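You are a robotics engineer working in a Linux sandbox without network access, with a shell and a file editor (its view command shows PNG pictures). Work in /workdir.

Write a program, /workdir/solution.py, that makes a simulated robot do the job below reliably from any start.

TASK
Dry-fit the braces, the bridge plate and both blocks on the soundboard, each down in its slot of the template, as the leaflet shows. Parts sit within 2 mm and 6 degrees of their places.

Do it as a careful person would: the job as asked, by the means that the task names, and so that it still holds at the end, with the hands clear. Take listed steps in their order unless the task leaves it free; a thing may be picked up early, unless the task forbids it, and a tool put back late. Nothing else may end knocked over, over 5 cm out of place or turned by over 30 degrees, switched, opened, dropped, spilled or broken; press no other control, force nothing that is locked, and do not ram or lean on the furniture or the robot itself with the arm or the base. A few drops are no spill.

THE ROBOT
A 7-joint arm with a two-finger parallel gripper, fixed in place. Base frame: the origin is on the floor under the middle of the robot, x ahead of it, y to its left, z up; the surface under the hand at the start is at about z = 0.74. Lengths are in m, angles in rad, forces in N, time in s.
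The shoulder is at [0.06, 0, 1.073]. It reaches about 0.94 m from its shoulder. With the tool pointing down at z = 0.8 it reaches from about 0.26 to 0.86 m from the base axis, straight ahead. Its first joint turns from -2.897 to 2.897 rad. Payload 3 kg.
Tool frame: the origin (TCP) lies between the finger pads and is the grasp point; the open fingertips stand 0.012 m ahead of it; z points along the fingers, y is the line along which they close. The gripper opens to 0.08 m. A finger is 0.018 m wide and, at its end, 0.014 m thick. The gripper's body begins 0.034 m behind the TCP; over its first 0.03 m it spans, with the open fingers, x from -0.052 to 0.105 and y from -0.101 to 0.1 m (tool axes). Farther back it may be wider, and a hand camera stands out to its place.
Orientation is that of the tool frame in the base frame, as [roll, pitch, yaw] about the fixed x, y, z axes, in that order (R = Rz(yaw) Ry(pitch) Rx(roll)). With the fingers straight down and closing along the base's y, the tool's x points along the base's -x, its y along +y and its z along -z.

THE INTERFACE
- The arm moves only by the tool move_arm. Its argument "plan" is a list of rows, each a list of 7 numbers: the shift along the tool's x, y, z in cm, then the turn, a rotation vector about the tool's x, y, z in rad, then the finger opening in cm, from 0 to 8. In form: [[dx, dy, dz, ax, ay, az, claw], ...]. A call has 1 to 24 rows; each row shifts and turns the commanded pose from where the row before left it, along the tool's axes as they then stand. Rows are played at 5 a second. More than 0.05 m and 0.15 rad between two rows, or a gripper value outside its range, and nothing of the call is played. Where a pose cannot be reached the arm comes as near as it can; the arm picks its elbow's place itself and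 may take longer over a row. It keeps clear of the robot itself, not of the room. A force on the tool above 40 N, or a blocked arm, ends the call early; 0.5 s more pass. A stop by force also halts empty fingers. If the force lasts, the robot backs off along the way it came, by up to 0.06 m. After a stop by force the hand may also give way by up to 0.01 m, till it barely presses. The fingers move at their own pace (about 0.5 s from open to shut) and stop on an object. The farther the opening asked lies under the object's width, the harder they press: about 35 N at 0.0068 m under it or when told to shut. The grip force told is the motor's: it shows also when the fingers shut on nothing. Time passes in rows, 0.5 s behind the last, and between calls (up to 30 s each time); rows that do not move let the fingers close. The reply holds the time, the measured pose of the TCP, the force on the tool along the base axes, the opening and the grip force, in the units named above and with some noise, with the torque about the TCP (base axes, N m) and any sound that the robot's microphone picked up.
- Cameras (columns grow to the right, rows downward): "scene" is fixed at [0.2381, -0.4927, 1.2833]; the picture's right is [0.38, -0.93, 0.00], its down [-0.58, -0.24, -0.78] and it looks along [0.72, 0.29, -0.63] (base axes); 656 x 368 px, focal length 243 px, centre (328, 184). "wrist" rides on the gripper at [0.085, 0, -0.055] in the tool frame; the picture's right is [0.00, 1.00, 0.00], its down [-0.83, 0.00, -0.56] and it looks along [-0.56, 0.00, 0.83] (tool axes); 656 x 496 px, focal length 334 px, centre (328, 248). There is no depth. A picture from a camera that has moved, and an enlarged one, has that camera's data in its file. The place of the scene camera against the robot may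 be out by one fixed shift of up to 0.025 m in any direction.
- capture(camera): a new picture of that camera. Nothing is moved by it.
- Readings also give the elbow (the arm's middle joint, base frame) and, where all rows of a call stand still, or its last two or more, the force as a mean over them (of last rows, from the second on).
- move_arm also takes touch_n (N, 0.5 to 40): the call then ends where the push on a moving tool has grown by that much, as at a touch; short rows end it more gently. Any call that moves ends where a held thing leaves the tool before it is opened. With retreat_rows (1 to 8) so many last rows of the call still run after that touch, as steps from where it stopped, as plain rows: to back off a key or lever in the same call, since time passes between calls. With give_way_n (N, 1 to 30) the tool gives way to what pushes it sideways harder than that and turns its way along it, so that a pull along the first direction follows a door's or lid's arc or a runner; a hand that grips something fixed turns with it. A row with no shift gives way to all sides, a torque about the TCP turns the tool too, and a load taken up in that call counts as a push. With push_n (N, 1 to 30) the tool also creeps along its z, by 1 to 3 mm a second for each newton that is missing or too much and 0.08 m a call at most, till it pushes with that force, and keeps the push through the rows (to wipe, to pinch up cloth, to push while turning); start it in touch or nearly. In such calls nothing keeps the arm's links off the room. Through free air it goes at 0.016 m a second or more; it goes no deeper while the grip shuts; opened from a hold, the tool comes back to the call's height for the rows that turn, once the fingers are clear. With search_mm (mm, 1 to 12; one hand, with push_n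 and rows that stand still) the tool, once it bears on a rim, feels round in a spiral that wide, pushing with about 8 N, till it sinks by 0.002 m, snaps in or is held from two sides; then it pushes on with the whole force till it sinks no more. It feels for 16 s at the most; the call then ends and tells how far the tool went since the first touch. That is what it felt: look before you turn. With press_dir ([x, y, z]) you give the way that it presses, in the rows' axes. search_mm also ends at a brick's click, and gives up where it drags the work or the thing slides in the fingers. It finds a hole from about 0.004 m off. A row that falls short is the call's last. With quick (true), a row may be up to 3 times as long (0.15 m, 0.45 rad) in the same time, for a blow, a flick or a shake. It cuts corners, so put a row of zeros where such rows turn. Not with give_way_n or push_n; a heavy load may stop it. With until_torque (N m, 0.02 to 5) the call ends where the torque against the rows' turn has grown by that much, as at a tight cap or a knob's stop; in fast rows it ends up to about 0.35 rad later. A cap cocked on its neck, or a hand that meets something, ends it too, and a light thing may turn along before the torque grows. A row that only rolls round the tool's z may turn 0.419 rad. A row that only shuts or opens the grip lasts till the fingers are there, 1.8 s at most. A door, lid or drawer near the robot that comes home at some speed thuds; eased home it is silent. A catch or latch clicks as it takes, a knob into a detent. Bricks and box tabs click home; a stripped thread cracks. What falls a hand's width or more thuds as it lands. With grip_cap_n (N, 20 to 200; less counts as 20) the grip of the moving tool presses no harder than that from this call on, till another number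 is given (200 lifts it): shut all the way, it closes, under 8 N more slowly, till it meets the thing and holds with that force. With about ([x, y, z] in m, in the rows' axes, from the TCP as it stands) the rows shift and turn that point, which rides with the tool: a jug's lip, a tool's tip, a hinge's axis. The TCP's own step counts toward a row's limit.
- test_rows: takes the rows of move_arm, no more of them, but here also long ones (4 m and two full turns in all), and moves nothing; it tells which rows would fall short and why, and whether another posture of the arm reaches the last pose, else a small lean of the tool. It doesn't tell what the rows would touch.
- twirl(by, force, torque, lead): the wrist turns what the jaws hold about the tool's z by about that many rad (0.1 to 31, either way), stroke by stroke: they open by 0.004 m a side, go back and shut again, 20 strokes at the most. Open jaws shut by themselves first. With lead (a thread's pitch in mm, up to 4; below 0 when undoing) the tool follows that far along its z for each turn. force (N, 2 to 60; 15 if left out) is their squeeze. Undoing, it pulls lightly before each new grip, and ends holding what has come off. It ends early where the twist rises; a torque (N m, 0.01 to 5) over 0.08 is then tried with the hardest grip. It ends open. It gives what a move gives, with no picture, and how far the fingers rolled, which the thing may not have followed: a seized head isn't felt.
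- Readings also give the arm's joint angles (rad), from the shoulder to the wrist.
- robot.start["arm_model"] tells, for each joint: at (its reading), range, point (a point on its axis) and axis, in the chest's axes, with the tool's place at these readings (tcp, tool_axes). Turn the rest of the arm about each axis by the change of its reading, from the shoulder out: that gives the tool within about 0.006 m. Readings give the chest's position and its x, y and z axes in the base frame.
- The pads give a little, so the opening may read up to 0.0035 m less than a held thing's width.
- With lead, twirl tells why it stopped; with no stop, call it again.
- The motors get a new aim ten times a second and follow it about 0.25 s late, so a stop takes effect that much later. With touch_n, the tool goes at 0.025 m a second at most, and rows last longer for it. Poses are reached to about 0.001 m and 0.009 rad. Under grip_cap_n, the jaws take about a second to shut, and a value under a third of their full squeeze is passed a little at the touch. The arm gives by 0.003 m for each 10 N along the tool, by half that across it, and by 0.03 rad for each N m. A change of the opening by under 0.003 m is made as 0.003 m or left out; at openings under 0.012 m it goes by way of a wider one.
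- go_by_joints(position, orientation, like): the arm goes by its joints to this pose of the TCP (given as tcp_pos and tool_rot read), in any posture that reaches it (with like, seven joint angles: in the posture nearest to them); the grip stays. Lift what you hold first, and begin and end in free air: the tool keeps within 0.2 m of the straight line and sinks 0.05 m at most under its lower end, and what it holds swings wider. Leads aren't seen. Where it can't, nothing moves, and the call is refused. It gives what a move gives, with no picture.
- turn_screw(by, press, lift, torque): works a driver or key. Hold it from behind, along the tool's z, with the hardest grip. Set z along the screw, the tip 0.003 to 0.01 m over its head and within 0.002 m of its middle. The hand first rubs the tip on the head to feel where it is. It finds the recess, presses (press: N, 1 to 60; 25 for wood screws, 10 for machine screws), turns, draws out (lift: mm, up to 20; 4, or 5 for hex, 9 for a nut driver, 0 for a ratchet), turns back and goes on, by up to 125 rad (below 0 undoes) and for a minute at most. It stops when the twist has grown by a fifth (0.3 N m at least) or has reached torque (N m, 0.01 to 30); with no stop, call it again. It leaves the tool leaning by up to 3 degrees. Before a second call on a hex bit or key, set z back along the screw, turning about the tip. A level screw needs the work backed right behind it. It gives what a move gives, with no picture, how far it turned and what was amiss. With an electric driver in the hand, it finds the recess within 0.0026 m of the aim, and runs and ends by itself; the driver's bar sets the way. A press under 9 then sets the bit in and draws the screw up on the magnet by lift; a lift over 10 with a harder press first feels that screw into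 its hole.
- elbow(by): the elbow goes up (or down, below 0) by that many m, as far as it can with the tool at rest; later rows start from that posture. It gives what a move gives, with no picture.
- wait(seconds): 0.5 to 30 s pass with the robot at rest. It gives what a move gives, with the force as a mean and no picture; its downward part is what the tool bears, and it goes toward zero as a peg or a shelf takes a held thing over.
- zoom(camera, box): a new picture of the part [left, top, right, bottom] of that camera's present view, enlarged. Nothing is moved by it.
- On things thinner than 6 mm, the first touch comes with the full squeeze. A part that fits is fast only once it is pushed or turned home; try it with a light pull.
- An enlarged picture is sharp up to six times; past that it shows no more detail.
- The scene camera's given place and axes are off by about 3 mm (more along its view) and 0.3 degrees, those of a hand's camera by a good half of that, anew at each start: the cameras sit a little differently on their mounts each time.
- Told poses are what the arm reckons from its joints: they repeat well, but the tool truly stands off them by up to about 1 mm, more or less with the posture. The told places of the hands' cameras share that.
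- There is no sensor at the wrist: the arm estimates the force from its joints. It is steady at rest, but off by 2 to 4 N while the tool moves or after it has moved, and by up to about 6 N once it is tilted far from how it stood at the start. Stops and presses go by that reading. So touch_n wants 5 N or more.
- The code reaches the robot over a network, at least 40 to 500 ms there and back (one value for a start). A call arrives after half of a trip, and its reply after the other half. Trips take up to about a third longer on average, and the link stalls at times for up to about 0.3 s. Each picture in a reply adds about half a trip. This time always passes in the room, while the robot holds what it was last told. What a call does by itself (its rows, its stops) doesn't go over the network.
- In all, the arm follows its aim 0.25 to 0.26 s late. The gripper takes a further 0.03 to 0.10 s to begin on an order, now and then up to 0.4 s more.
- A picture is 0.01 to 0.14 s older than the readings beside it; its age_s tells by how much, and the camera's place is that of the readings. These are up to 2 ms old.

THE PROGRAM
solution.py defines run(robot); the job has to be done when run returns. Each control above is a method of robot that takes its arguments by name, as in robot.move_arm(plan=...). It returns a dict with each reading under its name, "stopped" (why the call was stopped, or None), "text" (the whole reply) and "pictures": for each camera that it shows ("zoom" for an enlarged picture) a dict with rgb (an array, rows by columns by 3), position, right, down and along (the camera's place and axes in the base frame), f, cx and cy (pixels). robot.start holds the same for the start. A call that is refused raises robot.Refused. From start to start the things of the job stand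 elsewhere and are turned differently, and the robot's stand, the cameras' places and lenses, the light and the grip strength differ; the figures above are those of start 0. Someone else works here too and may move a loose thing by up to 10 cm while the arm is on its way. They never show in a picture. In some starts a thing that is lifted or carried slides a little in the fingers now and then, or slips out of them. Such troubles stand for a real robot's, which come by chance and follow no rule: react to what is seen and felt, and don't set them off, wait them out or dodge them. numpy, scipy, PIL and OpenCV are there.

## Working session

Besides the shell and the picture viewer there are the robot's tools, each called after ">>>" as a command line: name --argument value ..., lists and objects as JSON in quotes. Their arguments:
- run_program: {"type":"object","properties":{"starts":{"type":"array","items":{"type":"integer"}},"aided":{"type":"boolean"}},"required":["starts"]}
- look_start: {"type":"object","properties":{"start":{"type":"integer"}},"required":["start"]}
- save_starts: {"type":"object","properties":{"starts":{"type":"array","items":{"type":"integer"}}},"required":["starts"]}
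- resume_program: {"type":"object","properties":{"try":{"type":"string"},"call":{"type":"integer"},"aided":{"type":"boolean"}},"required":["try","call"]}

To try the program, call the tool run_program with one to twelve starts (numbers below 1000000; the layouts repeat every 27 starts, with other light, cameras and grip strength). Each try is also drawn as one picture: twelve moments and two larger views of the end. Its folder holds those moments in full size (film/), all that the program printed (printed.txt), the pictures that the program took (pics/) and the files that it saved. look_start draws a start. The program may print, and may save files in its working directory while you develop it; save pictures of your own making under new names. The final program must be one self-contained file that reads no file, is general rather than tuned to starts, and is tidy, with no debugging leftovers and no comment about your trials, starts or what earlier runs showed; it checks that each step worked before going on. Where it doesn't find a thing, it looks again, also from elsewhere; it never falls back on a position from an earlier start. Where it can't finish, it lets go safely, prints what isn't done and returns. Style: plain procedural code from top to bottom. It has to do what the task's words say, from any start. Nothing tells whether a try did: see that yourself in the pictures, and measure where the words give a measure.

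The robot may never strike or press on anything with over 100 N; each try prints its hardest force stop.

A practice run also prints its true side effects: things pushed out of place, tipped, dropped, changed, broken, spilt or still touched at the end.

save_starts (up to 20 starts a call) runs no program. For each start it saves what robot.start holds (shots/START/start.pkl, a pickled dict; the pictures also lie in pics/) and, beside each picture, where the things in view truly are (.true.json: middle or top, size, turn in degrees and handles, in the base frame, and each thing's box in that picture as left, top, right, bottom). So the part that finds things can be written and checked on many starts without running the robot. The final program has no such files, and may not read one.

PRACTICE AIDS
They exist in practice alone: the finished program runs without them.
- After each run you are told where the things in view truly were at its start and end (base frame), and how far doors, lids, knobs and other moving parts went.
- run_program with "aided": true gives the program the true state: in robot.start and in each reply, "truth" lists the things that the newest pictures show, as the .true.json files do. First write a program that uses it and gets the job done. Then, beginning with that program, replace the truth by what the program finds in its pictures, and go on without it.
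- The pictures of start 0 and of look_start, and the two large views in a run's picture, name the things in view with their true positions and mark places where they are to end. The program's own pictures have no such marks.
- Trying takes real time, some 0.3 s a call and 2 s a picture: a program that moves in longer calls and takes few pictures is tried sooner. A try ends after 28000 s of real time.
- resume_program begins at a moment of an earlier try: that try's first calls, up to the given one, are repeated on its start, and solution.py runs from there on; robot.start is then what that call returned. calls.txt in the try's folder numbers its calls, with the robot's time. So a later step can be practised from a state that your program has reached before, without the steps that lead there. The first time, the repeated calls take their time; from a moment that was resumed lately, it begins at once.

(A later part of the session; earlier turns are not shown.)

>>> run_program --starts '[51,37,31,27,28,30,32,33,38,39,40,41]' --aided true

```text
start 51: the program ran to its end; ended at 398 s after 120 calls; force stops 0; side effects: none; picture: runs/051_start51/film.png
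truly, at the start (base frame, m): lower cross brace middle [0.749, 0.216, 0.748], turned 0.0 degrees; upper cross brace middle [0.742, 0.255, 0.747], turned 2.0 degrees; transverse bar middle [0.638, 0.297, 0.747], turned 3.0 degrees; long tone bar middle [0.677, 0.342, 0.746], turned 4.0 degrees; short tone bar middle [0.634, 0.396, 0.746], turned 24.0 degrees; finger brace middle [0.547, -0.337, 0.746], turned -33.0 degrees; finger brace middle [0.615, -0.352, 0.746], turned -8.0 degrees; finger brace middle [0.457, -0.37, 0.746], turned 6.0 degrees; finger brace middle [0.609, -0.324, 0.746], turned 5.0 degrees; finger brace middle [0.648, -0.476, 0.746], turned 29.0 degrees; finger brace middle [0.608, -0.431, 0.746], turned 19.0 degrees; cedar brace middle [0.48, -0.428, 0.745], turned -26.0 degrees; cedar brace middle [0.755, -0.387, 0.745], turned 32.0 degrees; cedar brace middle [0.456, -0.47, 0.745], turned 22.0 degrees; cedar brace middle [0.59, -0.549, 0.745], turned -28.0 degrees; neck block middle [0.864, -0.324, 0.774], turned -101.0 degrees
truly, at the end (base frame, m): lower cross brace middle [0.749, 0.216, 0.748], turned 0.0 degrees; upper cross brace middle [0.742, 0.255, 0.747], turned 2.0 degrees; transverse bar middle [0.638, 0.297, 0.747], turned 3.0 degrees; long tone bar middle [0.677, 0.342, 0.746], turned 4.0 degrees; short tone bar middle [0.634, 0.396, 0.746], turned 24.0 degrees; finger brace middle [0.547, -0.337, 0.746], turned -33.0 degrees; finger brace middle [0.615, -0.352, 0.746], turned -8.0 degrees; finger brace middle [0.457, -0.37, 0.746], turned 6.0 degrees; finger brace middle [0.609, -0.324, 0.746], turned 5.0 degrees; finger brace middle [0.608, -0.431, 0.746], turned 19.0 degrees; cedar brace middle [0.48, -0.428, 0.745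], turned -26.0 degrees; cedar brace middle [0.755, -0.387, 0.745], turned 32.0 degrees; cedar brace middle [0.456, -0.47, 0.745], turned 22.0 degrees; cedar brace middle [0.575, -0.525, 0.746], turned -45.0 degrees; neck block middle [0.864, -0.324, 0.774], turned -101.0 degrees; tail block middle [0.832, -0.411, 0.774], turned -62.0 degrees
Not fitted: bridge plate, lower cross brace, upper cross brace, long tone bar, short tone bar, finger brace, finger brace, finger brace, finger brace, finger brace, finger brace, transverse bar, cedar brace, cedar brace, cedar brace, cedar brace, neck block, tail block

start 37: the program ran to its end; ended at 953 s after 390 calls; force stops 0; side effects: none; picture: runs/051_start37/film.png
truly, at the start (base frame, m): lower cross brace middle [0.716, 0.203, 0.748], turned -5.0 degrees; upper cross brace middle [0.672, 0.257, 0.747], turned 2.0 degrees; transverse bar middle [0.667, 0.295, 0.747], turned 2.0 degrees; long tone bar middle [0.69, 0.332, 0.746], turned -3.0 degrees; short tone bar middle [0.634, 0.402, 0.746], turned -4.0 degrees; finger brace middle [0.534, -0.353, 0.746], turned -6.0 degrees; finger brace middle [0.63, -0.343, 0.746], turned 21.0 degrees; finger brace middle [0.557, -0.4, 0.746], turned 4.0 degrees; finger brace middle [0.702, -0.38, 0.746], turned 25.0 degrees; finger brace middle [0.454, -0.405, 0.746], turned 37.0 degrees; finger brace middle [0.776, -0.349, 0.746], turned -8.0 degrees; cedar brace middle [0.513, -0.472, 0.745], turned 15.0 degrees; cedar brace middle [0.761, -0.387, 0.745], turned 32.0 degrees; cedar brace middle [0.56, -0.52, 0.745], turned -38.0 degrees; cedar brace middle [0.638, -0.544, 0.745], turned 32.0 degrees; neck block middle [0.87, -0.335, 0.774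], turned -86.0 degrees
truly, at the end (base frame, m): lower cross brace middle [0.635, -0.055, 0.768], turned -45.0 degrees; upper cross brace middle [0.694, -0.055, 0.768], turned -135.0 degrees; transverse bar middle [0.665, -0.207, 0.768], turned 0.0 degrees; long tone bar middle [0.67, 0.041, 0.767], turned 13.0 degrees; short tone bar middle [0.641, 0.069, 0.767], turned 13.0 degrees; finger brace middle [0.585, -0.051, 0.767], turned 45.0 degrees; finger brace middle [0.613, -0.08, 0.767], turned 45.0 degrees; finger brace middle [0.745, -0.052, 0.767], turned -45.0 degrees; finger brace middle [0.716, -0.08, 0.767], turned -45.0 degrees; finger brace middle [0.772, -0.023, 0.767], turned -45.0 degrees; finger brace middle [0.557, -0.023, 0.767], turned 45.0 degrees; cedar brace middle [0.722, -0.238, 0.766], turned 0.0 degrees; cedar brace middle [0.608, -0.238, 0.766], turned 0.0 degrees; cedar brace middle [0.613, -0.176, 0.766], turned -90.0 degrees; cedar brace middle [0.717, -0.176, 0.766], turned 90.0 degrees; neck block middle [0.665, -0.257, 0.795], turned -90.0 degrees
All parts sit in their slots.

start 31: the program ran to its end; ended at 1000 s after 366 calls; force stops 1, the hardest at 40 N; side effects: none; picture: runs/051_start31/film.png
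truly, at the start (base frame, m): lower cross brace middle [0.682, 0.192, 0.748], turned 4.0 degrees; upper cross brace middle [0.674, 0.252, 0.747], turned 2.0 degrees; transverse bar middle [0.71, 0.305, 0.747], turned 1.0 degrees; long tone bar middle [0.68, 0.34, 0.746], turned -5.0 degrees; short tone bar middle [0.626, 0.413, 0.746], turned 6.0 degrees; finger brace middle [0.562, -0.344, 0.746], turned 27.0 degrees; finger brace middle [0.689, -0.351, 0.746], turned -8.0 degrees; finger brace middle [0.516, -0.389, 0.746], turned 11.0 degrees; finger brace middle [0.633, -0.396, 0.746], turned 2.0 degrees; finger brace middle [0.489, -0.317, 0.746], turned -17.0 degrees; finger brace middle [0.644, -0.43, 0.746], turned -2.0 degrees; cedar brace middle [0.479, -0.481, 0.745], turned -17.0 degrees; cedar brace middle [0.726, -0.447, 0.745], turned 6.0 degrees; cedar brace middle [0.603, -0.474, 0.745], turned 26.0 degrees; cedar brace middle [0.755, -0.545, 0.745], turned -25.0 degrees; neck block middle [0.822, -0.368, 0.774], turned -119.0 degrees
truly, at the end (base frame, m): lower cross brace middle [0.634, -0.055, 0.768], turned -45.0 degrees; upper cross brace middle [0.694, -0.055, 0.768], turned -135.0 degrees; transverse bar middle [0.665, -0.207, 0.768], turned 0.0 degrees; long tone bar middle [0.67, 0.041, 0.767], turned 13.0 degrees; short tone bar middle [0.641, 0.069, 0.767], turned 13.0 degrees; finger brace middle [0.614, -0.08, 0.767], turned 45.0 degrees; finger brace middle [0.585, -0.052, 0.767], turned 45.0 degrees; finger brace middle [0.716, -0.08, 0.767], turned -45.0 degrees; finger brace middle [0.744, -0.051, 0.767], turned -45.0 degrees; finger brace middle [0.557, -0.024, 0.767], turned 45.0 degrees; finger brace middle [0.772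, -0.023, 0.767], turned -45.0 degrees; cedar brace middle [0.717, -0.176, 0.766], turned -90.0 degrees; cedar brace middle [0.722, -0.238, 0.766], turned 0.0 degrees; cedar brace middle [0.613, -0.176, 0.766], turned 90.0 degrees; cedar brace middle [0.608, -0.238, 0.766], turned 0.0 degrees; neck block middle [0.665, -0.257, 0.795], turned 90.0 degrees
All parts sit in their slots.

start 27: the program ran to its end; ended at 875 s after 339 calls; force stops 1, the hardest at 40 N; side effects: none; picture: runs/051_start27/film.png
truly, at the start (base frame, m): lower cross brace middle [0.686, 0.226, 0.748], turned -2.0 degrees; upper cross brace middle [0.714, 0.257, 0.747], turned 0.0 degrees; transverse bar middle [0.781, 0.196, 0.747], turned 1.0 degrees; long tone bar middle [0.578, 0.323, 0.746], turned 7.0 degrees; short tone bar middle [0.559, 0.387, 0.746], turned -23.0 degrees; finger brace middle [0.581, -0.326, 0.746], turned -5.0 degrees; finger brace middle [0.721, -0.358, 0.746], turned -16.0 degrees; finger brace middle [0.498, -0.336, 0.746], turned -3.0 degrees; finger brace middle [0.624, -0.375, 0.746], turned 30.0 degrees; finger brace middle [0.624, -0.481, 0.746], turned -17.0 degrees; finger brace middle [0.62, -0.442, 0.746], turned -11.0 degrees; cedar brace middle [0.501, -0.427, 0.745], turned -21.0 degrees; cedar brace middle [0.535, -0.465, 0.745], turned -22.0 degrees; cedar brace middle [0.52, -0.509, 0.745], turned 7.0 degrees; cedar brace middle [0.675, -0.554, 0.745], turned 10.0 degrees; neck block middle [0.823, -0.347, 0.774], turned -93.0 degrees
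truly, at the end (base frame, m): lower cross brace middle [0.635, -0.055, 0.768], turned -45.0 degrees; upper cross brace middle [0.695, -0.055, 0.768], turned -135.0 degrees; transverse bar middle [0.665, -0.207, 0.768], turned 0.0 degrees; long tone bar middle [0.67, 0.041, 0.767], turned 13.0 degrees; short tone bar middle [0.641, 0.068, 0.767], turned 13.0 degrees; finger brace middle [0.557, -0.023, 0.767], turned 46.0 degrees; finger brace middle [0.613, -0.08, 0.767], turned 45.0 degrees; finger brace middle [0.585, -0.052, 0.767], turned 45.0 degrees; finger brace middle [0.716, -0.08, 0.767], turned -45.0 degrees; finger brace middle [0.773, -0.023, 0.767], turned -45.0 degrees; finger brace middle [0.744, -0.051, 0.767], turned -45.0 degrees; cedar brace middle [0.722, -0.238, 0.766], turned 0.0 degrees; cedar brace middle [0.613, -0.176, 0.766], turned -90.0 degrees; cedar brace middle [0.717, -0.176, 0.766], turned 90.0 degrees; cedar brace middle [0.608, -0.238, 0.766], turned 0.0 degrees; neck block middle [0.665, -0.257, 0.795], turned -90.0 degrees
All parts sit in their slots.

start 28: the program ran to its end; ended at 923 s after 357 calls; force stops 0; side effects: none; picture: runs/051_start28/film.png
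truly, at the start (base frame, m): lower cross brace middle [0.715, 0.295, 0.748], turned 4.0 degrees; upper cross brace middle [0.743, 0.35, 0.747], turned 0.0 degrees; transverse bar middle [0.656, 0.399, 0.747], turned 0.0 degrees; long tone bar middle [0.679, 0.431, 0.746], turned 2.0 degrees; short tone bar middle [0.771, 0.494, 0.746], turned 32.0 degrees; finger brace middle [0.461, -0.182, 0.746], turned -29.0 degrees; finger brace middle [0.531, -0.242, 0.746], turned 20.0 degrees; finger brace middle [0.457, -0.241, 0.746], turned 0.0 degrees; finger brace middle [0.476, -0.331, 0.746], turned -19.0 degrees; finger brace middle [0.57, -0.283, 0.746], turned -20.0 degrees; cedar brace middle [0.57, -0.358, 0.745], turned 2.0 degrees; cedar brace middle [0.657, -0.363, 0.745], turned -1.0 degrees; cedar brace middle [0.515, -0.403, 0.745], turned 34.0 degrees; cedar brace middle [0.714, -0.304, 0.745], turned -16.0 degrees; neck block middle [0.753, -0.245, 0.774], turned -95.0 degrees; tail block middle [0.861, -0.299, 0.774], turned -82.0 degrees
truly, at the end (base frame, m): lower cross brace middle [0.635, 0.045, 0.768], turned -45.0 degrees; upper cross brace middle [0.695, 0.045, 0.768], turned -135.0 degrees; transverse bar middle [0.665, -0.107, 0.768], turned 0.0 degrees; long tone bar middle [0.67, 0.141, 0.767], turned 13.0 degrees; short tone bar middle [0.641, 0.169, 0.767], turned 13.0 degrees; finger brace middle [0.557, 0.077, 0.767], turned 45.0 degrees; finger brace middle [0.614, 0.02, 0.767], turned 45.0 degrees; finger brace middle [0.585, 0.048, 0.767], turned 45.0 degrees; finger brace middle [0.716, 0.02, 0.767], turned -45.0 degrees; finger brace middle [0.772, 0.077, 0.767], turned -45.0 degrees; finger brace middle [0.744, 0.049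, 0.767], turned -45.0 degrees; cedar brace middle [0.722, -0.138, 0.766], turned 0.0 degrees; cedar brace middle [0.613, -0.076, 0.766], turned -90.0 degrees; cedar brace middle [0.717, -0.076, 0.766], turned 90.0 degrees; cedar brace middle [0.608, -0.138, 0.766], turned 0.0 degrees; neck block middle [0.665, -0.157, 0.795], turned -90.0 degrees
All parts sit in their slots.

start 30: the program ran to its end; ended at 987 s after 371 calls; force stops 0; side effects: none; picture: runs/051_start30/film.png
truly, at the start (base frame, m): lower cross brace middle [0.751, 0.192, 0.748], turned -13.0 degrees; upper cross brace middle [0.704, 0.254, 0.747], turned -1.0 degrees; transverse bar middle [0.731, 0.302, 0.747], turned 0.0 degrees; long tone bar middle [0.626, 0.336, 0.746], turned -1.0 degrees; short tone bar middle [0.772, 0.399, 0.746], turned 21.0 degrees; finger brace middle [0.556, -0.337, 0.746], turned -3.0 degrees; finger brace middle [0.668, -0.343, 0.746], turned -6.0 degrees; finger brace middle [0.585, -0.4, 0.746], turned -3.0 degrees; finger brace middle [0.666, -0.378, 0.746], turned 4.0 degrees; finger brace middle [0.453, -0.31, 0.746], turned 20.0 degrees; finger brace middle [0.592, -0.465, 0.746], turned 26.0 degrees; cedar brace middle [0.506, -0.373, 0.745], turned 12.0 degrees; cedar brace middle [0.675, -0.459, 0.745], turned 7.0 degrees; cedar brace middle [0.574, -0.521, 0.745], turned 17.0 degrees; cedar brace middle [0.532, -0.458, 0.745], turned -29.0 degrees; neck block middle [0.745, -0.35, 0.774], turned -113.0 degrees
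truly, at the end (base frame, m): lower cross brace middle [0.635, -0.055, 0.768], turned -45.0 degrees; upper cross brace middle [0.696, -0.055, 0.768], turned -135.0 degrees; transverse bar middle [0.666, -0.207, 0.768], turned 0.0 degrees; long tone bar middle [0.67, 0.041, 0.767], turned 13.0 degrees; short tone bar middle [0.64, 0.07, 0.767], turned 13.0 degrees; finger brace middle [0.585, -0.052, 0.767], turned 45.0 degrees; finger brace middle [0.614, -0.079, 0.767], turned 45.0 degrees; finger brace middle [0.744, -0.051, 0.767], turned -45.0 degrees; finger brace middle [0.716, -0.079, 0.767], turned -45.0 degrees; finger brace middle [0.558, -0.023, 0.767], turned 45.0 degrees; finger brace middle [0.772, -0.023, 0.767], turned -45.0 degrees; cedar brace middle [0.608, -0.238, 0.766], turned 0.0 degrees; cedar brace middle [0.722, -0.237, 0.766], turned 0.0 degrees; cedar brace middle [0.717, -0.176, 0.766], turned 90.0 degrees; cedar brace middle [0.613, -0.176, 0.766], turned -90.0 degrees; neck block middle [0.665, -0.256, 0.795], turned -90.0 degrees
All parts sit in their slots.

start 32: the program ran to its end; ended at 1013 s after 392 calls; force stops 0; side effects: none; picture: runs/051_start32/film.png
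truly, at the start (base frame, m): lower cross brace middle [0.635, 0.203, 0.748], turned -9.0 degrees; upper cross brace middle [0.666, 0.256, 0.747], turned -2.0 degrees; transverse bar middle [0.705, 0.295, 0.747], turned 2.0 degrees; long tone bar middle [0.691, 0.332, 0.746], turned 3.0 degrees; short tone bar middle [0.683, 0.408, 0.746], turned -30.0 degrees; finger brace middle [0.475, -0.339, 0.746], turned 0.0 degrees; finger brace middle [0.698, -0.331, 0.746], turned 16.0 degrees; finger brace middle [0.585, -0.388, 0.746], turned 10.0 degrees; finger brace middle [0.578, -0.343, 0.746], turned -25.0 degrees; finger brace middle [0.532, -0.426, 0.746], turned -32.0 degrees; finger brace middle [0.664, -0.394, 0.746], turned 0.0 degrees; cedar brace middle [0.508, -0.367, 0.745], turned -11.0 degrees; cedar brace middle [0.606, -0.454, 0.745], turned 7.0 degrees; cedar brace middle [0.472, -0.494, 0.745], turned -10.0 degrees; cedar brace middle [0.605, -0.542, 0.745], turned -21.0 degrees; neck block middle [0.773, -0.336, 0.774], turned -97.0 degrees
truly, at the end (base frame, m): lower cross brace middle [0.635, -0.055, 0.768], turned -45.0 degrees; upper cross brace middle [0.695, -0.055, 0.768], turned -135.0 degrees; transverse bar middle [0.665, -0.207, 0.768], turned 0.0 degrees; long tone bar middle [0.67, 0.041, 0.767], turned 13.0 degrees; short tone bar middle [0.641, 0.069, 0.767], turned 13.0 degrees; finger brace middle [0.586, -0.051, 0.767], turned 45.0 degrees; finger brace middle [0.557, -0.023, 0.767], turned 45.0 degrees; finger brace middle [0.716, -0.08, 0.767], turned -45.0 degrees; finger brace middle [0.613, -0.08, 0.767], turned 45.0 degrees; finger brace middle [0.773, -0.023, 0.767], turned -45.0 degrees; finger brace middle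 [0.745, -0.051, 0.767], turned -45.0 degrees; cedar brace middle [0.608, -0.238, 0.766], turned 0.0 degrees; cedar brace middle [0.722, -0.238, 0.766], turned 0.0 degrees; cedar brace middle [0.613, -0.176, 0.766], turned -90.0 degrees; cedar brace middle [0.717, -0.176, 0.766], turned -90.0 degrees; neck block middle [0.665, -0.257, 0.795], turned -90.0 degrees
All parts sit in their slots.

start 33: the program ran to its end; ended at 894 s after 339 calls; force stops 1, the hardest at 40 N; side effects: none; picture: runs/051_start33/film.png
truly, at the start (base frame, m): lower cross brace middle [0.566, 0.201, 0.748], turned -5.0 degrees; upper cross brace middle [0.607, 0.243, 0.747], turned 3.0 degrees; transverse bar middle [0.607, 0.284, 0.747], turned -4.0 degrees; long tone bar middle [0.613, 0.347, 0.746], turned 1.0 degrees; short tone bar middle [0.673, 0.388, 0.746], turned -4.0 degrees; finger brace middle [0.504, -0.319, 0.746], turned -22.0 degrees; finger brace middle [0.656, -0.337, 0.746], turned 16.0 degrees; finger brace middle [0.437, -0.301, 0.746], turned -19.0 degrees; finger brace middle [0.636, -0.397, 0.746], turned -5.0 degrees; finger brace middle [0.551, -0.376, 0.746], turned -5.0 degrees; finger brace middle [0.625, -0.452, 0.746], turned 14.0 degrees; cedar brace middle [0.518, -0.5, 0.745], turned -28.0 degrees; cedar brace middle [0.511, -0.457, 0.745], turned 36.0 degrees; cedar brace middle [0.444, -0.47, 0.745], turned 7.0 degrees; cedar brace middle [0.652, -0.536, 0.745], turned -7.0 degrees; neck block middle [0.782, -0.342, 0.774], turned -77.0 degrees
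truly, at the end (base frame, m): lower cross brace middle [0.635, -0.055, 0.768], turned -45.0 degrees; upper cross brace middle [0.694, -0.055, 0.768], turned -135.0 degrees; transverse bar middle [0.665, -0.207, 0.768], turned 0.0 degrees; long tone bar middle [0.67, 0.041, 0.767], turned 13.0 degrees; short tone bar middle [0.641, 0.068, 0.767], turned 13.0 degrees; finger brace middle [0.557, -0.023, 0.767], turned 45.0 degrees; finger brace middle [0.614, -0.08, 0.767], turned 45.0 degrees; finger brace middle [0.585, -0.051, 0.767], turned 45.0 degrees; finger brace middle [0.744, -0.051, 0.767], turned -45.0 degrees; finger brace middle [0.716, -0.08, 0.767], turned -45.0 degrees; finger brace middle [0.772, -0.023, 0.767], turned -45.0 degrees; cedar brace middle [0.717, -0.176, 0.766], turned -90.0 degrees; cedar brace middle [0.722, -0.238, 0.766], turned 0.0 degrees; cedar brace middle [0.613, -0.176, 0.766], turned 90.0 degrees; cedar brace middle [0.608, -0.238, 0.766], turned 0.0 degrees; neck block middle [0.665, -0.257, 0.795], turned -90.0 degrees
All parts sit in their slots.

start 38: the program ran to its end; ended at 927 s after 338 calls; force stops 0; side effects: none; picture: runs/051_start38/film.png
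truly, at the start (base frame, m): lower cross brace middle [0.553, 0.208, 0.748], turned -6.0 degrees; upper cross brace middle [0.663, 0.248, 0.747], turned 0.0 degrees; transverse bar middle [0.561, 0.291, 0.747], turned -1.0 degrees; long tone bar middle [0.759, 0.315, 0.746], turned -1.0 degrees; short tone bar middle [0.602, 0.415, 0.746], turned -15.0 degrees; finger brace middle [0.508, -0.331, 0.746], turned 0.0 degrees; finger brace middle [0.683, -0.355, 0.746], turned -20.0 degrees; finger brace middle [0.605, -0.347, 0.746], turned -16.0 degrees; finger brace middle [0.61, -0.392, 0.746], turned 13.0 degrees; finger brace middle [0.487, -0.431, 0.746], turned -5.0 degrees; finger brace middle [0.568, -0.437, 0.746], turned -27.0 degrees; cedar brace middle [0.497, -0.401, 0.745], turned 4.0 degrees; cedar brace middle [0.708, -0.416, 0.745], turned 12.0 degrees; cedar brace middle [0.502, -0.477, 0.745], turned 38.0 degrees; cedar brace middle [0.697, -0.536, 0.745], turned -12.0 degrees; neck block middle [0.787, -0.362, 0.774], turned -73.0 degrees
truly, at the end (base frame, m): lower cross brace middle [0.635, -0.055, 0.768], turned -45.0 degrees; upper cross brace middle [0.695, -0.055, 0.768], turned -135.0 degrees; transverse bar middle [0.665, -0.207, 0.768], turned 0.0 degrees; long tone bar middle [0.67, 0.041, 0.767], turned 13.0 degrees; short tone bar middle [0.641, 0.069, 0.767], turned 13.0 degrees; finger brace middle [0.557, -0.023, 0.767], turned 45.0 degrees; finger brace middle [0.613, -0.08, 0.767], turned 45.0 degrees; finger brace middle [0.585, -0.052, 0.767], turned 45.0 degrees; finger brace middle [0.716, -0.08, 0.767], turned -45.0 degrees; finger brace middle [0.744, -0.051, 0.767], turned -45.0 degrees; finger brace middle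 [0.773, -0.023, 0.767], turned -45.0 degrees; cedar brace middle [0.722, -0.238, 0.766], turned 0.0 degrees; cedar brace middle [0.613, -0.176, 0.766], turned 90.0 degrees; cedar brace middle [0.717, -0.176, 0.766], turned 90.0 degrees; cedar brace middle [0.608, -0.238, 0.766], turned 0.0 degrees; neck block middle [0.665, -0.257, 0.795], turned -90.0 degrees
All parts sit in their slots.

start 39: the program ran to its end; ended at 844 s after 343 calls; force stops 0; side effects: none; picture: runs/051_start39/film.png
truly, at the start (base frame, m): lower cross brace middle [0.629, 0.211, 0.748], turned 9.0 degrees; upper cross brace middle [0.66, 0.257, 0.747], turned 0.0 degrees; transverse bar middle [0.662, 0.296, 0.747], turned -1.0 degrees; long tone bar middle [0.687, 0.334, 0.746], turned 7.0 degrees; short tone bar middle [0.736, 0.375, 0.746], turned 9.0 degrees; finger brace middle [0.46, -0.294, 0.746], turned -31.0 degrees; finger brace middle [0.683, -0.331, 0.746], turned 7.0 degrees; finger brace middle [0.485, -0.369, 0.746], turned 28.0 degrees; finger brace middle [0.559, -0.385, 0.746], turned 6.0 degrees; finger brace middle [0.658, -0.384, 0.746], turned -17.0 degrees; finger brace middle [0.569, -0.425, 0.746], turned -5.0 degrees; cedar brace middle [0.582, -0.478, 0.745], turned 14.0 degrees; cedar brace middle [0.657, -0.456, 0.745], turned -26.0 degrees; cedar brace middle [0.501, -0.513, 0.745], turned 33.0 degrees; cedar brace middle [0.593, -0.534, 0.745], turned -2.0 degrees; neck block middle [0.777, -0.361, 0.774], turned -95.0 degrees
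truly, at the end (base frame, m): lower cross brace middle [0.634, -0.055, 0.768], turned -45.0 degrees; upper cross brace middle [0.695, -0.055, 0.768], turned -135.0 degrees; transverse bar middle [0.666, -0.207, 0.768], turned 0.0 degrees; long tone bar middle [0.67, 0.041, 0.767], turned 13.0 degrees; short tone bar middle [0.641, 0.069, 0.767], turned 13.0 degrees; finger brace middle [0.586, -0.051, 0.767], turned 46.0 degrees; finger brace middle [0.557, -0.022, 0.767], turned 45.0 degrees; finger brace middle [0.614, -0.079, 0.767], turned 45.0 degrees; finger brace middle [0.716, -0.079, 0.767], turned -45.0 degrees; finger brace middle [0.744, -0.051, 0.767], turned -45.0 degrees; finger brace middle [0.773, -0.022, 0.767], turned -45.0 degrees; cedar brace middle [0.723, -0.238, 0.766], turned 0.0 degrees; cedar brace middle [0.608, -0.237, 0.766], turned 0.0 degrees; cedar brace middle [0.613, -0.176, 0.766], turned 90.0 degrees; cedar brace middle [0.717, -0.175, 0.766], turned -90.0 degrees; neck block middle [0.665, -0.257, 0.795], turned -90.0 degrees
All parts sit in their slots.

start 40: the program ran to its end; ended at 989 s after 372 calls; force stops 0; side effects: none; picture: runs/051_start40/film.png
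truly, at the start (base frame, m): lower cross brace middle [0.787, 0.198, 0.748], turned 3.0 degrees; upper cross brace middle [0.69, 0.249, 0.747], turned 2.0 degrees; transverse bar middle [0.734, 0.294, 0.747], turned -4.0 degrees; long tone bar middle [0.637, 0.336, 0.746], turned 3.0 degrees; short tone bar middle [0.73, 0.383, 0.746], turned 17.0 degrees; finger brace middle [0.479, -0.326, 0.746], turned 31.0 degrees; finger brace middle [0.684, -0.343, 0.746], turned 14.0 degrees; finger brace middle [0.532, -0.381, 0.746], turned 21.0 degrees; finger brace middle [0.623, -0.374, 0.746], turned 34.0 degrees; finger brace middle [0.571, -0.437, 0.746], turned -16.0 degrees; finger brace middle [0.69, -0.411, 0.746], turned -1.0 degrees; cedar brace middle [0.496, -0.425, 0.745], turned -26.0 degrees; cedar brace middle [0.671, -0.457, 0.745], turned -28.0 degrees; cedar brace middle [0.442, -0.454, 0.745], turned -3.0 degrees; cedar brace middle [0.738, -0.547, 0.745], turned -21.0 degrees; neck block middle [0.769, -0.348, 0.774], turned -114.0 degrees
truly, at the end (base frame, m): lower cross brace middle [0.635, -0.055, 0.768], turned -45.0 degrees; upper cross brace middle [0.695, -0.054, 0.768], turned -135.0 degrees; transverse bar middle [0.665, -0.207, 0.768], turned 0.0 degrees; long tone bar middle [0.67, 0.041, 0.767], turned 13.0 degrees; short tone bar middle [0.641, 0.069, 0.767], turned 13.0 degrees; finger brace middle [0.557, -0.023, 0.767], turned 45.0 degrees; finger brace middle [0.585, -0.052, 0.767], turned 45.0 degrees; finger brace middle [0.717, -0.08, 0.767], turned -45.0 degrees; finger brace middle [0.614, -0.08, 0.767], turned 45.0 degrees; finger brace middle [0.772, -0.023, 0.767], turned -45.0 degrees; finger brace middle [0.745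, -0.051, 0.767], turned -45.0 degrees; cedar brace middle [0.722, -0.238, 0.766], turned 0.0 degrees; cedar brace middle [0.717, -0.176, 0.766], turned -90.0 degrees; cedar brace middle [0.613, -0.176, 0.766], turned -90.0 degrees; cedar brace middle [0.608, -0.238, 0.766], turned 180.0 degrees; neck block middle [0.665, -0.257, 0.795], turned -90.0 degrees
All parts sit in their slots.

start 41: the program ran to its end; ended at 812 s after 340 calls; force stops 0; side effects: none; picture: runs/051_start41/film.png
truly, at the start (base frame, m): lower cross brace middle [0.624, 0.195, 0.748], turned 3.0 degrees; upper cross brace middle [0.674, 0.25, 0.747], turned -2.0 degrees; transverse bar middle [0.689, 0.294, 0.747], turned 0.0 degrees; long tone bar middle [0.608, 0.328, 0.746], turned -2.0 degrees; short tone bar middle [0.59, 0.391, 0.746], turned -9.0 degrees; finger brace middle [0.496, -0.339, 0.746], turned -19.0 degrees; finger brace middle [0.615, -0.342, 0.746], turned 17.0 degrees; finger brace middle [0.572, -0.387, 0.746], turned -15.0 degrees; finger brace middle [0.686, -0.343, 0.746], turned -10.0 degrees; finger brace middle [0.647, -0.474, 0.746], turned 21.0 degrees; finger brace middle [0.645, -0.385, 0.746], turned 27.0 degrees; cedar brace middle [0.455, -0.44, 0.745], turned -26.0 degrees; cedar brace middle [0.722, -0.392, 0.745], turned -11.0 degrees; cedar brace middle [0.581, -0.466, 0.745], turned 28.0 degrees; cedar brace middle [0.654, -0.55, 0.745], turned 11.0 degrees; neck block middle [0.775, -0.342, 0.774], turned -74.0 degrees
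truly, at the end (base frame, m): lower cross brace middle [0.635, -0.055, 0.768], turned -45.0 degrees; upper cross brace middle [0.696, -0.055, 0.768], turned -135.0 degrees; transverse bar middle [0.665, -0.207, 0.768], turned 0.0 degrees; long tone bar middle [0.67, 0.041, 0.767], turned 13.0 degrees; short tone bar middle [0.641, 0.069, 0.767], turned 13.0 degrees; finger brace middle [0.585, -0.052, 0.767], turned 45.0 degrees; finger brace middle [0.613, -0.08, 0.767], turned 45.0 degrees; finger brace middle [0.744, -0.052, 0.767], turned -45.0 degrees; finger brace middle [0.558, -0.023, 0.767], turned 46.0 degrees; finger brace middle [0.772, -0.023, 0.767], turned -45.0 degrees; finger brace middle [0.716, -0.079, 0.767], turned -45.0 degrees; cedar brace middle [0.613, -0.176, 0.766], turned -90.0 degrees; cedar brace middle [0.722, -0.238, 0.766], turned 0.0 degrees; cedar brace middle [0.717, -0.176, 0.766], turned 90.0 degrees; cedar brace middle [0.608, -0.238, 0.766], turned 0.0 degrees; neck block middle [0.665, -0.257, 0.795], turned -90.0 degrees
All parts sit in their slots.
```

```bash
cd /workdir; python3 dev/sm.py 700 '051_start51' '051_start37' '051_start31' '051_start27' '051_start28' '051_start30' '051_start32' '051_start33' '051_start38' '051_start39' '051_start40' '051_start41' | cut -c1-720
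```

```text
== 051_start51
  0 ('bridge plate', 0, 77, 0) plan cedar[0|0 180.0 0] 0.00 False p5 plan cedar[0|0 180.0 0] 0.00 False p6 plan cedar[0|0 180.0 0] 0.00 False p7 plan cedar[0|0 180.0 0] 0.00 False p8 plan cedar[0|0 180.0 0] 0.00 False p9 plan cedar[0|0 180.0 0] 0.00 False p10 plan cedar[0|0 180.0 0] 0.00 False p11 plan cedar[0|0 180.0 0] 0.00 False p12 plan cedar[0|0 180.0 0] 0.00 False p13 cpu 173 s
  ok 
== 051_start37
  0 ('bridge plate', 0, 77, 0) plan bridge[-41.7|0 172.0 0] 2.10 True p5 STOP<7: the held thing left the tool; the commande> TROUBLE 0.00 p6 p7 found bridge plate [58.2 -265.2 -21.0 | 0 0 -16.2] False plan bridge[-30.3|0 -172.0 0] 5.45 True p8 p9 held [0.6 -0.4 0 | 0 0 0] 0.58 1.00 [1 0] down [-1.0 -0.4 3.5 | 0 0 -0.1] p10 seated bridge T(lowe [ 53 210] z-21/-9 t0) [-0.3 -0.2 0 | 0 0 0] 0.42 0.34 1.00 
  8 ('finger brace', -51.27, 5.3, 45) plan finger[0|-180.0 0 0] 0.30 True p33 p34 held [0.2 -0.5 0 | 0 0 -0.1] 0.42 1.00 [0 1] down [0.9 0.2 1.9 | 0 0 -0.1] feel [-0.   0.6 -0.3] p35 seated finger T(fing [1 0] z0/2 t3) [1.4 0.6 0 | 0 0 2.7] 2.31 0.54 1.00 p36 p37 found finger brace [-52.0 4.6 3.0 | 0 0 44.6] True p38 seated finger T(fing [-1  0] z0/2 t3) [-1.4 -0.6 0 | 0 0 2.5] 2.26 0.54 1.00 p39 p40 found finger brace [-240.6 -199.7 -21.0 | 0 0 44.9] False plan finger[0|0 180.0 0] 0.14 True p41 p42 held [0.7 0.4 0 | 0 0 -0.1] 0.40 1.00 [1 0] down [0.6 -0.2 2.6 | 0 -0.2 -0.1] feel [ 0.3  1.1 -1.4] p43 seated finger T(fing [-1  0] z0/0 t0) [-0.3 0.5 0 | 0 0 0.4] 0.75 0.54 1.00 
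  14 ('cedar brace', 57, -153, 0) plan cedar[0|0 180.0 0] 2.59 True p59 STOP<8: the held thing left the tool; the commande> TROUBLE 0.00 p60 p61 found cedar brace [-47.8 -269.8 -21.0 | 0 0 7.0] False plan cedar[0|0 180.0 0] 2.54 True p62 p63 held [0.4 0.2 0 | 0 0 0] 0.43 1.00 [1 1] down [0.6 0.1 0.1 | -0.1 -0.3 0] p64 seated cedar  T(ceda [ 0 -1] z0/0 t0) [-0.4 0.1 0 | 0 0 0.2] 0.41 0.57 1.00 
  end bad: [('bridge', 'long [ 6 48] z0/10 t0'), ('tail b', 'shor [-23 -53] z0/-55 t0')] 00 cpu 189 s
  ok 0.67 0.71 0.73 0.56 0.68 0.60 0.70 0.59 0.50 0.75 0.60 0.54 0.68 0.77 1.10
== 051_start31
  0 ('bridge plate', 0, 77, 0) plan tail[0|0 180.0 0] 0.00 False p5 replanned p6 not confirmed p7 p8 found bridge plate [106.1 -410.0 -8.0 | 0 0 -3.1] False plan tail[0|0 180.0 0] 0.00 False p9 replanned p10 not confirmed p11 p12 found bridge plate [105.8 -410.0 -8.0 | 0 0 -3.2] False plan tail[0|0 180.0 0] 0.00 False p13 plan bridge[-36.9|0 156.0 0] 32.35 False p14 plan bridge[0|0 180.0 0] 0.47 True p15 STOP<1: the force on the tool passed its limit at > p16 held [-1.2 0.2 0 | 0 0 -0.1] 0.86 1.00 [1 1] down [-0.3 0.4 3.4 | -0.2 -0.1 0] p17 seated bridge T(lowe [ 17 199] z-21/-9 t0) [0.1 -0.1 0 | 0 0 0.1] 0.26 0.34 1.00 
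  17 ('tail block', 0, 207, 0) plan tail[0|-180.0 0 0] 0.25 True p68 p69 held [-0.4 1.3 0 | 0 0 -0.8] 0.62 1.00 [1 1] down [0.3 -0.1 1.4 | 0 0 -0.4] feel [-2.1 -2.3  0.7] p70 seated tail b T(shor [24 54] z0/-55 t0) [0.2 -0.1 0 | 0 0 0.1] 0.31 0.76 1.00 
  end bad: [('bridge', 'long [ 5 48] z0/10 t0'), ('tail b', 'shor [24 54] z0/-55 t0')] 00 cpu 204 s
  ok 0.47 0.74 0.58 0.38 0.60 0.39 0.61 0.55 0.43 0.45 0.34 0.42 0.69 0.58 0.47 0.61
== 051_start27
  0 ('bridge plate', 0, 77, 0) plan bridge[-54.0|0 150.0 0] 33.75 False p5 not confirmed p6 p7 found bridge plate [99.2 -409.7 -8.0 | 0 0 14.1] False plan bridge[-47.7|169.1 0 61.6] 34.21 False p8 p9 found bridge plate [99.2 -410.0 -8.0 | 0 0 14.1] False plan bridge[-52.9|0 156.0 0] 35.64 False p10 plan bridge[0|0 180.0 0] 0.47 True p11 p12 held [-0.5 1.1 0 | 0 0 0.2] 0.86 1.00 [1 1] down [-0.7 0.4 4.0 | 0.1 0 0.2] p13 seated bridge T(tran [116 204] z-21/-9 t0) [0.3 0.2 0 | 0 0 0] 0.38 0.34 1.00 
  8 ('finger brace', -51.27, 5.3, 45) plan finger[17.1|-179.6 0 12.6] 2.79 True p36 p37 held [-2.1 -0.7 0 | 0 0 -0.1] 0.13 1.00 [0 1] down [0.5 -0.1 2.3 | -0.3 -0.2 0.4] STOP<3: the force on the tool passed its limit at > feel [ 1.5  1.6 -1.8] p38 seated finger T(fing [1 0] z0/0 t0) [0.4 -0.2 0 | 0 0 0.6] 0.63 0.55 1.00 
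  17 ('tail block', 0, 207, 0) plan tail[1.7|0 -172.0 0] 1.08 True p64 p65 held [0.6 -0.2 0 | 0 0 -0.2] 0.67 1.00 [1 1] down [0.1 0 3.7 | -0.2 0.1 0] feel [0.5 1.5 0.2] p66 seated tail b T(shor [24 55] z0/-55 t0) [-0.3 0 -0.1 | 0 0 0.2] 0.37 0.75 1.00 
  end bad: [('bridge', 'long [ 5 48] z0/10 t0'), ('tail b', 'shor [24 55] z0/-55 t0')] 00 cpu 168 s
  ok 0.69 0.77 0.46 0.64 0.35 0.53 0.39 0.49 0.55 0.64 0.85 0.92 0.58 1.03 0.72
== 051_start28
  0 ('bridge plate', 0, 77, 0) plan neck[0|0 180.0 0] 0.00 False p5 plan bridge[-37.7|0 172.0 0] 1.86 True p6 p7 held [0.1 0.2 0 | 0 0 -0.3] 0.82 1.00 [1 1] down [-0.3 -0.3 5.5 | 0.2 -0.1 0] p8 seated bridge T(lowe [ 50 203] z-21/-9 t0) [-0.3 -0.4 0 | 0 0 0] 0.50 0.34 1.00 
  17 ('tail block', 0, 207, 0) plan tail[-14.4|0 156.0 0] 15.45 False p60 plan tail[0|0 180.0 0] 0.00 True p61 p62 held [0 -0.1 0 | 0 0 -0.4] 0.70 1.00 [1 1] down [0.2 0 2.4 | -0.1 -0.1 0.2] feel [-0.9  1.  -1.1] p63 seated tail b T(tail [0 0] z0/0 t0) [-1.0 0.6 0 | 0 0 -0.9] 1.50 0.75 1.00 
  end bad: [('bridge', 'long [ 5 49] z0/10 t0')] 00 cpu 176 s
  ok 0.49 0.67 0.76 0.75 0.69 0.51 0.62 0.59 0.50 0.67 0.68 0.82 0.73 0.37 0.48 0.60
== 051_start30
  0 ('bridge plate', 0, 77, 0) plan bridge[-52.9|0 156.0 0] 36.25 False p5 plan bridge[0|0 180.0 0] 0.47 True p6 p7 held [0.2 -0.2 0 | 0 0 0.1] 0.84 0.99 [1 1] down [-0.4 -0.2 3.5 | -0.3 0 0.1] p8 seated bridge T(lowe [ 87 200] z-21/-9 t0) [-0.2 -0.2 0 | 0 0 0.2] 0.50 0.34 1.00 
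  2 ('upper cross brace', 30.05, 30.05, -135) plan upper[62.3|179.6 0 12.6] 2.72 True p13 STOP<5: the held thing left the tool; the commande> TROUBLE 0.00 p14 p15 found cross brace [33.3 321.9 -21.0 | 0 0 168.7] False p16 plan upper[62.3|179.6 0 12.6] 2.65 True p17 p18 held [0.4 0.2 0 | 0 0 -0.2] 0.61 1.00 [0 1] down [-0.4 -0.4 2.3 | 0.5 -0.1 0.4] feel [ 1.   0.3 -0.8] p19 seated upper  T(uppe [-1  1] z0/0 t0) [-0.4 0.4 0 | 0 0 0] 0.63 0.49 1.00 
  6 ('finger brace', 79.55, 33.59, -45) plan finger[0|0 180.0 0] 0.24 True p29 p30 held [-1.8 0.2 0 | 0 0 0.1] 0.44 0.90 [1 1] down [0 0.3 4.4 | 0 0.2 -0.2] feel [0.3 0.6 1.7] feel [-1.1  0.3  1.1] p31 seated finger T(fing [0 0] z0/0 t0) [-0.2 -0.3 0 | 0 0 0.1] 0.37 0.55 1.00 
  11 ('transverse bar', 0, -122, 0) plan transverse[-9.8|0 180.0 0] 0.22 True p44 STOP<17: the held thing left the tool; the command> TROUBLE 0.00 p45 p46 found transverse bar [-15.1 -95.4 3.1 | 0 0 173.7] True p47 p48 found transverse bar [-30.9 319.8 -20.9 | 0 0 179.6] False plan transverse[-9.8|0 180.0 0] 0.22 True p49 p50 held [0.1 0.2 0 | 0 0 0.1] 0.81 1.00 [1 1] down [0.8 -0.1 0.5 | -0.1 -0.1 -0.1] feel [ 0.2 -0.4 -0.2] p51 seated transv T(tran [-1  0] z0/0 t0) [-0.5 0.4 0.1 | 0 0 0.1] 0.68 0.72 1.00 
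  17 ('tail block', 0, 207, 0) plan tail[1.7|0 -172.0 0] 1.07 True p67 p68 held [0.3 0.1 0 | 0 0 0.3] 0.79 1.00 [1 1] down [-0.8 0.1 2.3 | 0.2 0.1 0.2] feel [ 0.   1.2 -1. ] p69 seated tail b T(shor [24 52] z0/-55 t0) [0 -0.3 0 | 0 0 0.7] 0.62 0.76 1.00 
  end bad: [('bridge', 'long [ 6 49] z0/10 t0'), ('tail b', 'shor [24 52] z0/-55 t0')] 00 cpu 168 s
  ok 0.69 0.66 0.69 0.66 0.56 0.33 0.65 0.53 0.61 0.48 0.33 0.61 1.12
== 051_start32
  0 ('bridge plate', 0, 77, 0) plan tail[-9.5|0 180.0 0] 0.66 False p5 plan bridge[-49.7|0 172.0 0] 2.57 True p6 p7 held [0.9 0 0 | 0 0 0.8] 0.84 1.00 [1 1] down [-0.5 -0.5 2.8 | -0.4 -0.1 0] p8 seated bridge T(brid [-4  0] z0/4 t2) [-3.4 0.9 0 | 0 0 -1.1] 4.13 0.34 1.00 p9 p10 found bridge plate [-2.5 76.6 3.0 | 0 0 0.2] True p11 seated bridge T(brid [-4  0] z0/4 t2) [-3.7 1.2 0 | 0 0 -1.0] 4.46 0.34 1.00 p12 p13 found bridge plate [-150.0 438.7 -21.0 | 0 0 45.3] False plan bridge[0|0 180.0 0] 0.21 True p14 p15 held [1.0 -0.4 0 | 0 0 0] 0.84 1.00 [1 1] down [-0.9 0 3.9 | -0.2 -0.3 0.1] p16 seated bridge T(brid [-1  0] z0/0 t0) [-0.4 -0.4 0 | 0 0 -0.2] 0.76 0.34 1.00 
  11 ('transverse bar', 0, -122, 0) plan transverse[9.8|-180.0 0 0] 0.23 True p48 STOP<9: the held thing left the tool; the commande> TROUBLE 0.00 p49 p50 found transverse bar [24.3 184.7 3.1 | 0 0 1.5] True p51 p52 found transverse bar [29.4 319.4 -20.9 | 0 0 179.7] False plan transverse[9.8|-180.0 0 0] 0.22 True p53 p54 held [0.4 0.8 0 | 0 0 -0.2] 0.79 1.00 [1 1] down [0.3 0 0.1 | -0.4 0.1 0.2] p55 seated transv T(tran [0 0] z0/0 t0) [-0.5 0.5 0.1 | 0 0 0] 0.72 0.52 1.00 
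  16 ('neck block', 0, -172, 0) plan neck[9.5|-180.0 0 0] 0.69 True p68 p69 held [0.1 0.3 0 | 0 0 -0.3] 0.63 1.00 [1 1] down [-0.3 -0.2 -0.3 | 0 0.2 0.1] p70 seated neck b T(neck [0 0] z0/0 t0) [-0.3 -1.3 -0.1 | 0 0 0.5] 1.65 0.59 1.00 
  end bad: [('bridge', 'long [ 4 49] z0/10 t0'), ('tail b', 'shor [-25 -53] z0/-55 t0')] 00 cpu 192 s
  ok 0.27 0.46 0.57 0.44 0.69 0.61 0.60 0.33 0.50 0.62 0.42 0.29 0.60 0.91 1.11
== 051_start33
  0 ('bridge plate', 0, 77, 0) plan bridge[-50.0|0 150.0 0] 33.67 False p5 plan bridge[0|-180.0 0 0] 0.74 True p6 STOP<1: the force on the tool passed its limit at > p7 held [0.1 -1.0 0 | 0 0 0.1] 0.84 0.99 [1 1] down [-0.6 0.2 3.6 | -0.1 -0.1 0] p8 seated bridge T(lowe [-99 208] z-21/-9 t0) [-0.1 -0.4 0 | 0 0 0] 0.46 0.34 1.00 
  10 ('finger brace', -107.83, 61.87, 45) plan finger[-17.1|0 172.0 0] 7.60 True p37 TROUBLE 15.20 p38 p39 found finger brace [-160.3 -233.8 -21.0 | 0 0 157.8] False plan finger[17.1|-179.6 0 12.6] 6.85 True p40 p41 held [-1.1 0 0 | 0 0 0] 0.15 0.92 [0 1] down [-0.4 0.3 1.3 | 0 0 0] feel [-0.2  0.8 -0.5] p42 seated finger T(fing [1 0] z0/0 t0) [0.3 -0.3 0 | 0 0 0.2] 0.50 0.55 1.00 
  17 ('tail block', 0, 207, 0) plan tail[-11.2|0 172.0 0] 1.62 True p61 p62 held [-0.2 -0.1 0 | 0 0 -0.1] 0.81 0.99 [1 1] down [0.7 -0.5 0.4 | 0.1 0 -0.2] feel [-1.7 -1.8  0.3] p63 seated tail b T(shor [-24 -55] z0/-55 t0) [-0.4 0.6 -0.1 | 0 0 -0.2] 0.80 0.75 1.00 
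  end bad: [('bridge', 'long [ 5 48] z0/10 t0'), ('tail b', 'shor [-24 -55] z0/-55 t0')] 00 cpu 160 s
  ok 0.69 0.86 0.56 0.74 0.65 0.58 0.63 0.47 0.63 0.82 0.42 0.39 0.93 0.54 0.62
== 051_start38
  0 ('bridge plate', 0, 77, 0) plan bridge[-41.7|0 172.0 0] 2.19 True p5 p6 held [0.1 -0.3 0 | 0 0 -0.2] 0.82 1.00 [1 1] down [-0.3 0.5 4.4 | 0.1 0 -0.1] p7 seated bridge T(lowe [-111  216] z-21/-9 t0) [0 -0.3 0 | 0 0 0.1] 0.40 0.34 1.00 
  3 ('long tone bar', 5, 126, 13) plan long[4.4|-180.0 0 0] 0.19 True p15 TROUBLE 0.00 p16 p17 found long tone bar [31.3 435.9 -20.9 | 0 0 1.2] False plan long[-4.4|0 180.0 0] 0.18 True p18 p19 held [-0.3 0.7 0 | 0 0 0.3] 0.78 1.00 [1 1] down [-0.1 0.3 0.4 | 0 -0.1 -0.3] feel [-0.1 -0.1 -0.8] p20 seated long t T(long [0 0] z0/0 t0) [-0.6 -0.4 0.1 | 0 0 0] 0.71 0.70 1.00 
  17 ('tail block', 0, 207, 0) plan tail[-20.7|0 172.0 0] 2.70 True p61 p62 held [0.5 0.7 0 | 0 0 0.5] 0.69 0.92 [1 1] down [1.8 0.2 -0.5 | 0.3 -0.2 0] p63 seated tail b T(shor [-24 -53] z0/-55 t0) [0.2 0 -0.1 | 0 0 -0.1] 0.26 0.76 1.00 
  end bad: [('bridge', 'long [ 5 49] z0/10 t0'), ('tail b', 'shor [-24 -53] z0/-55 t0')] 00 cpu 158 s
  ok 0.47 0.91 0.67 0.29 0.61 0.38 0.64 0.57 0.55 0.56 0.77 0.41 0.57 0.46 1.03
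== 051_start39
  0 ('bridge plate', 0, 77, 0) plan bridge[-52.9|0 156.0 0] 32.94 False p5 plan bridge[0|0 180.0 0] 0.47 True p6 p7 held [1.1 -0.8 0 | 0 0 0] 0.84 1.00 [1 1] down [-0.9 0.6 3.8 | -0.4 0 -0.1] p8 seated bridge T(lowe [-36 219] z-21/-9 t0) [-0.4 -0.3 0 | 0 0 -0.1] 0.57 0.34 1.00 
  16 ('neck block', 0, -172, 0) plan neck[20.7|-179.6 0 12.6] 7.34 True p55 p56 held [-6.9 1.5 0 | 0 0 -1.3] 0.63 0.99 [1 1] TROUBLE 29.70 p57 p58 found neck block [-89.5 -359.0 -20.9 | 0 0 0] False plan neck[0|0 180.0 0] 0.00 True p59 p60 held [0 -0.5 0 | 0 0 -0.4] 0.81 0.99 [1 1] down [0.1 0.1 -0.4 | 0 0.1 0.2] p61 seated neck b T(neck [0 0] z0/0 t0) [-0.2 0.1 -0.1 | 0 0 0.3] 0.45 0.59 1.00 
  17 ('tail block', 0, 207, 0) plan tail[-20.7|0 172.0 0] 8.91 True p62 p63 held [0.1 -0.4 0 | 0 0 -0.4] 0.80 0.96 [1 1] down [0 0 0.3 | 0.5 0 -0.1] feel [-2.5 -0.4 -0. ] p64 seated tail b T(shor [-24 -53] z0/-55 t0) [-0.5 0.1 0 | 0 0 0] 0.54 0.75 1.00 
  end bad: [('bridge', 'long [ 5 49] z0/10 t0'), ('tail b', 'shor [-24 -53] z0/-55 t0')] 00 cpu 148 s
  ok 0.63 0.47 0.54 0.42 0.51 0.14 0.67 0.59 0.41 0.47 0.69 0.62 0.43 0.59 0.38
== 051_start40
  0 ('bridge plate', 0, 77, 0) plan bridge[-50.0|0 150.0 0] 39.34 False p5 not confirmed p6 p7 p8 p9 p10 found bridge plate [137.4 -394.6 -8.0 | 0 0 9.7] False plan bridge[-52.9|0 156.0 0] 40.20 False p11 plan bridge[0|0 180.0 0] -0.05 True p12 p13 held [-0.3 -0.8 0 | 0 0 0] 0.86 1.00 [1 1] down [0 0.8 3.9 | 0.1 -0.1 0] p14 seated bridge T(lowe [122 207] z-21/-9 t0) [-0.2 -0.1 0 | 0 0 -0.2] 0.38 0.34 1.00 
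  2 ('upper cross brace', 30.05, 30.05, -135) plan upper[64.0|-180.0 0 0] 2.63 True p19 p20 held [0.7 -0.8 0 | 0 0 0.3] 0.59 0.95 [0 1] down [0.1 -0.7 3.2 | -0.2 -0.2 -0.1] feel [-0.5  0.3  2.8] feel [0.4 0.1 2.7] p21 held [0.9 0.7 0 | 0 0 -0.2] 0.64 1.00 [0 1] down [-0.3 0.1 5.4 | -0.3 0.1 0.2] feel [-1.1 -0.2  2.6] feel [-0.4  0.2  2.7] p22 seated upper  T(uppe [-1 -1] z0/0 t0) [-0.4 -0.4 0 | 0 0 0] 0.63 0.57 1.00 
  15 ('cedar brace', -57, -153, 0) plan cedar[17.9|0 -148.0 0] 21.37 False p59 TROUBLE 0.00 p60 p61 found cedar brace [75.3 -473.0 -21.0 | 0 0 145.6] False plan cedar[17.9|0 -148.0 0] 17.01 False p62 plan cedar[0|0 180.0 0] 3.02 True p63 p64 held [-0.5 -0.3 0 | 0 0 0] 0.45 1.00 [1 1] down [0.4 0.1 -0.6 | -0.3 -0.3 0.2] p65 seated cedar  T(ceda [0 0] z0/0 t0) [-0.4 -0.2 0 | 0 0 -0.2] 0.45 0.58 1.00 
  17 ('tail block', 0, 207, 0) plan tail[-4.9|0 156.0 0] 14.79 False p69 plan tail[0|0 180.0 0] 0.00 True p70 p71 held [0.1 -0.4 0 | 0 0 -0.3] 0.67 0.98 [1 1] down [0 0.2 -0.3 | -0.1 0 0.2] p72 seated tail b T(shor [-24 -53] z0/-55 t0) [-0.7 0.3 -0.1 | 0 0 0.4] 0.96 0.76 1.00 
  end bad: [('bridge', 'long [ 5 49] z0/10 t0'), ('tail b', 'shor [-24 -53] z0/-55 t0')] 00 cpu 176 s
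  ok 0.61 0.24 0.59 0.50 0.60 0.37 0.51 0.41 0.26 0.70 0.56 0.28 0.59 1.30
== 051_start41
  0 ('bridge plate', 0, 77, 0) plan bridge[-48.9|0 156.0 0] 32.45 False p5 plan bridge[0|0 180.0 0] -0.05 True p6 p7 held [0.1 0 0 | 0 0 -0.1] 0.85 1.00 [1 1] down [-0.8 0.1 3.6 | -0.1 0 0.1] p8 seated bridge T(lowe [-41 202] z-21/-9 t0) [0.2 -0.2 0 | 0 0 0.3] 0.61 0.34 1.00 
  3 ('long tone bar', 5, 126, 13) plan long[4.4|-180.0 0 0] 0.20 True p16 not confirmed p17 p18 found long tone bar [-137.6 435.5 -20.9 | 0 0 178.1] False plan long[4.4|-180.0 0 0] 0.19 True p19 p20 held [-0.7 -0.7 0 | 0 0 -0.1] 0.77 1.00 [1 1] down [-0.2 0 -0.2 | 0.3 0 0.2] p21 seated long t T(long [0 2] z0/0 t0) [0.4 0.1 0 | 0 0 0.2] 0.50 0.70 1.00 
  end bad: [('bridge', 'long [ 5 47] z0/10 t0'), ('tail b', 'shor [24 55] z0/-55 t0')] 00 cpu 150 s
  ok 0.62 0.75 0.50 0.49 0.49 0.43 0.47 0.47 0.55 0.68 0.65 0.66 0.45 0.57 0.51 0.95
```

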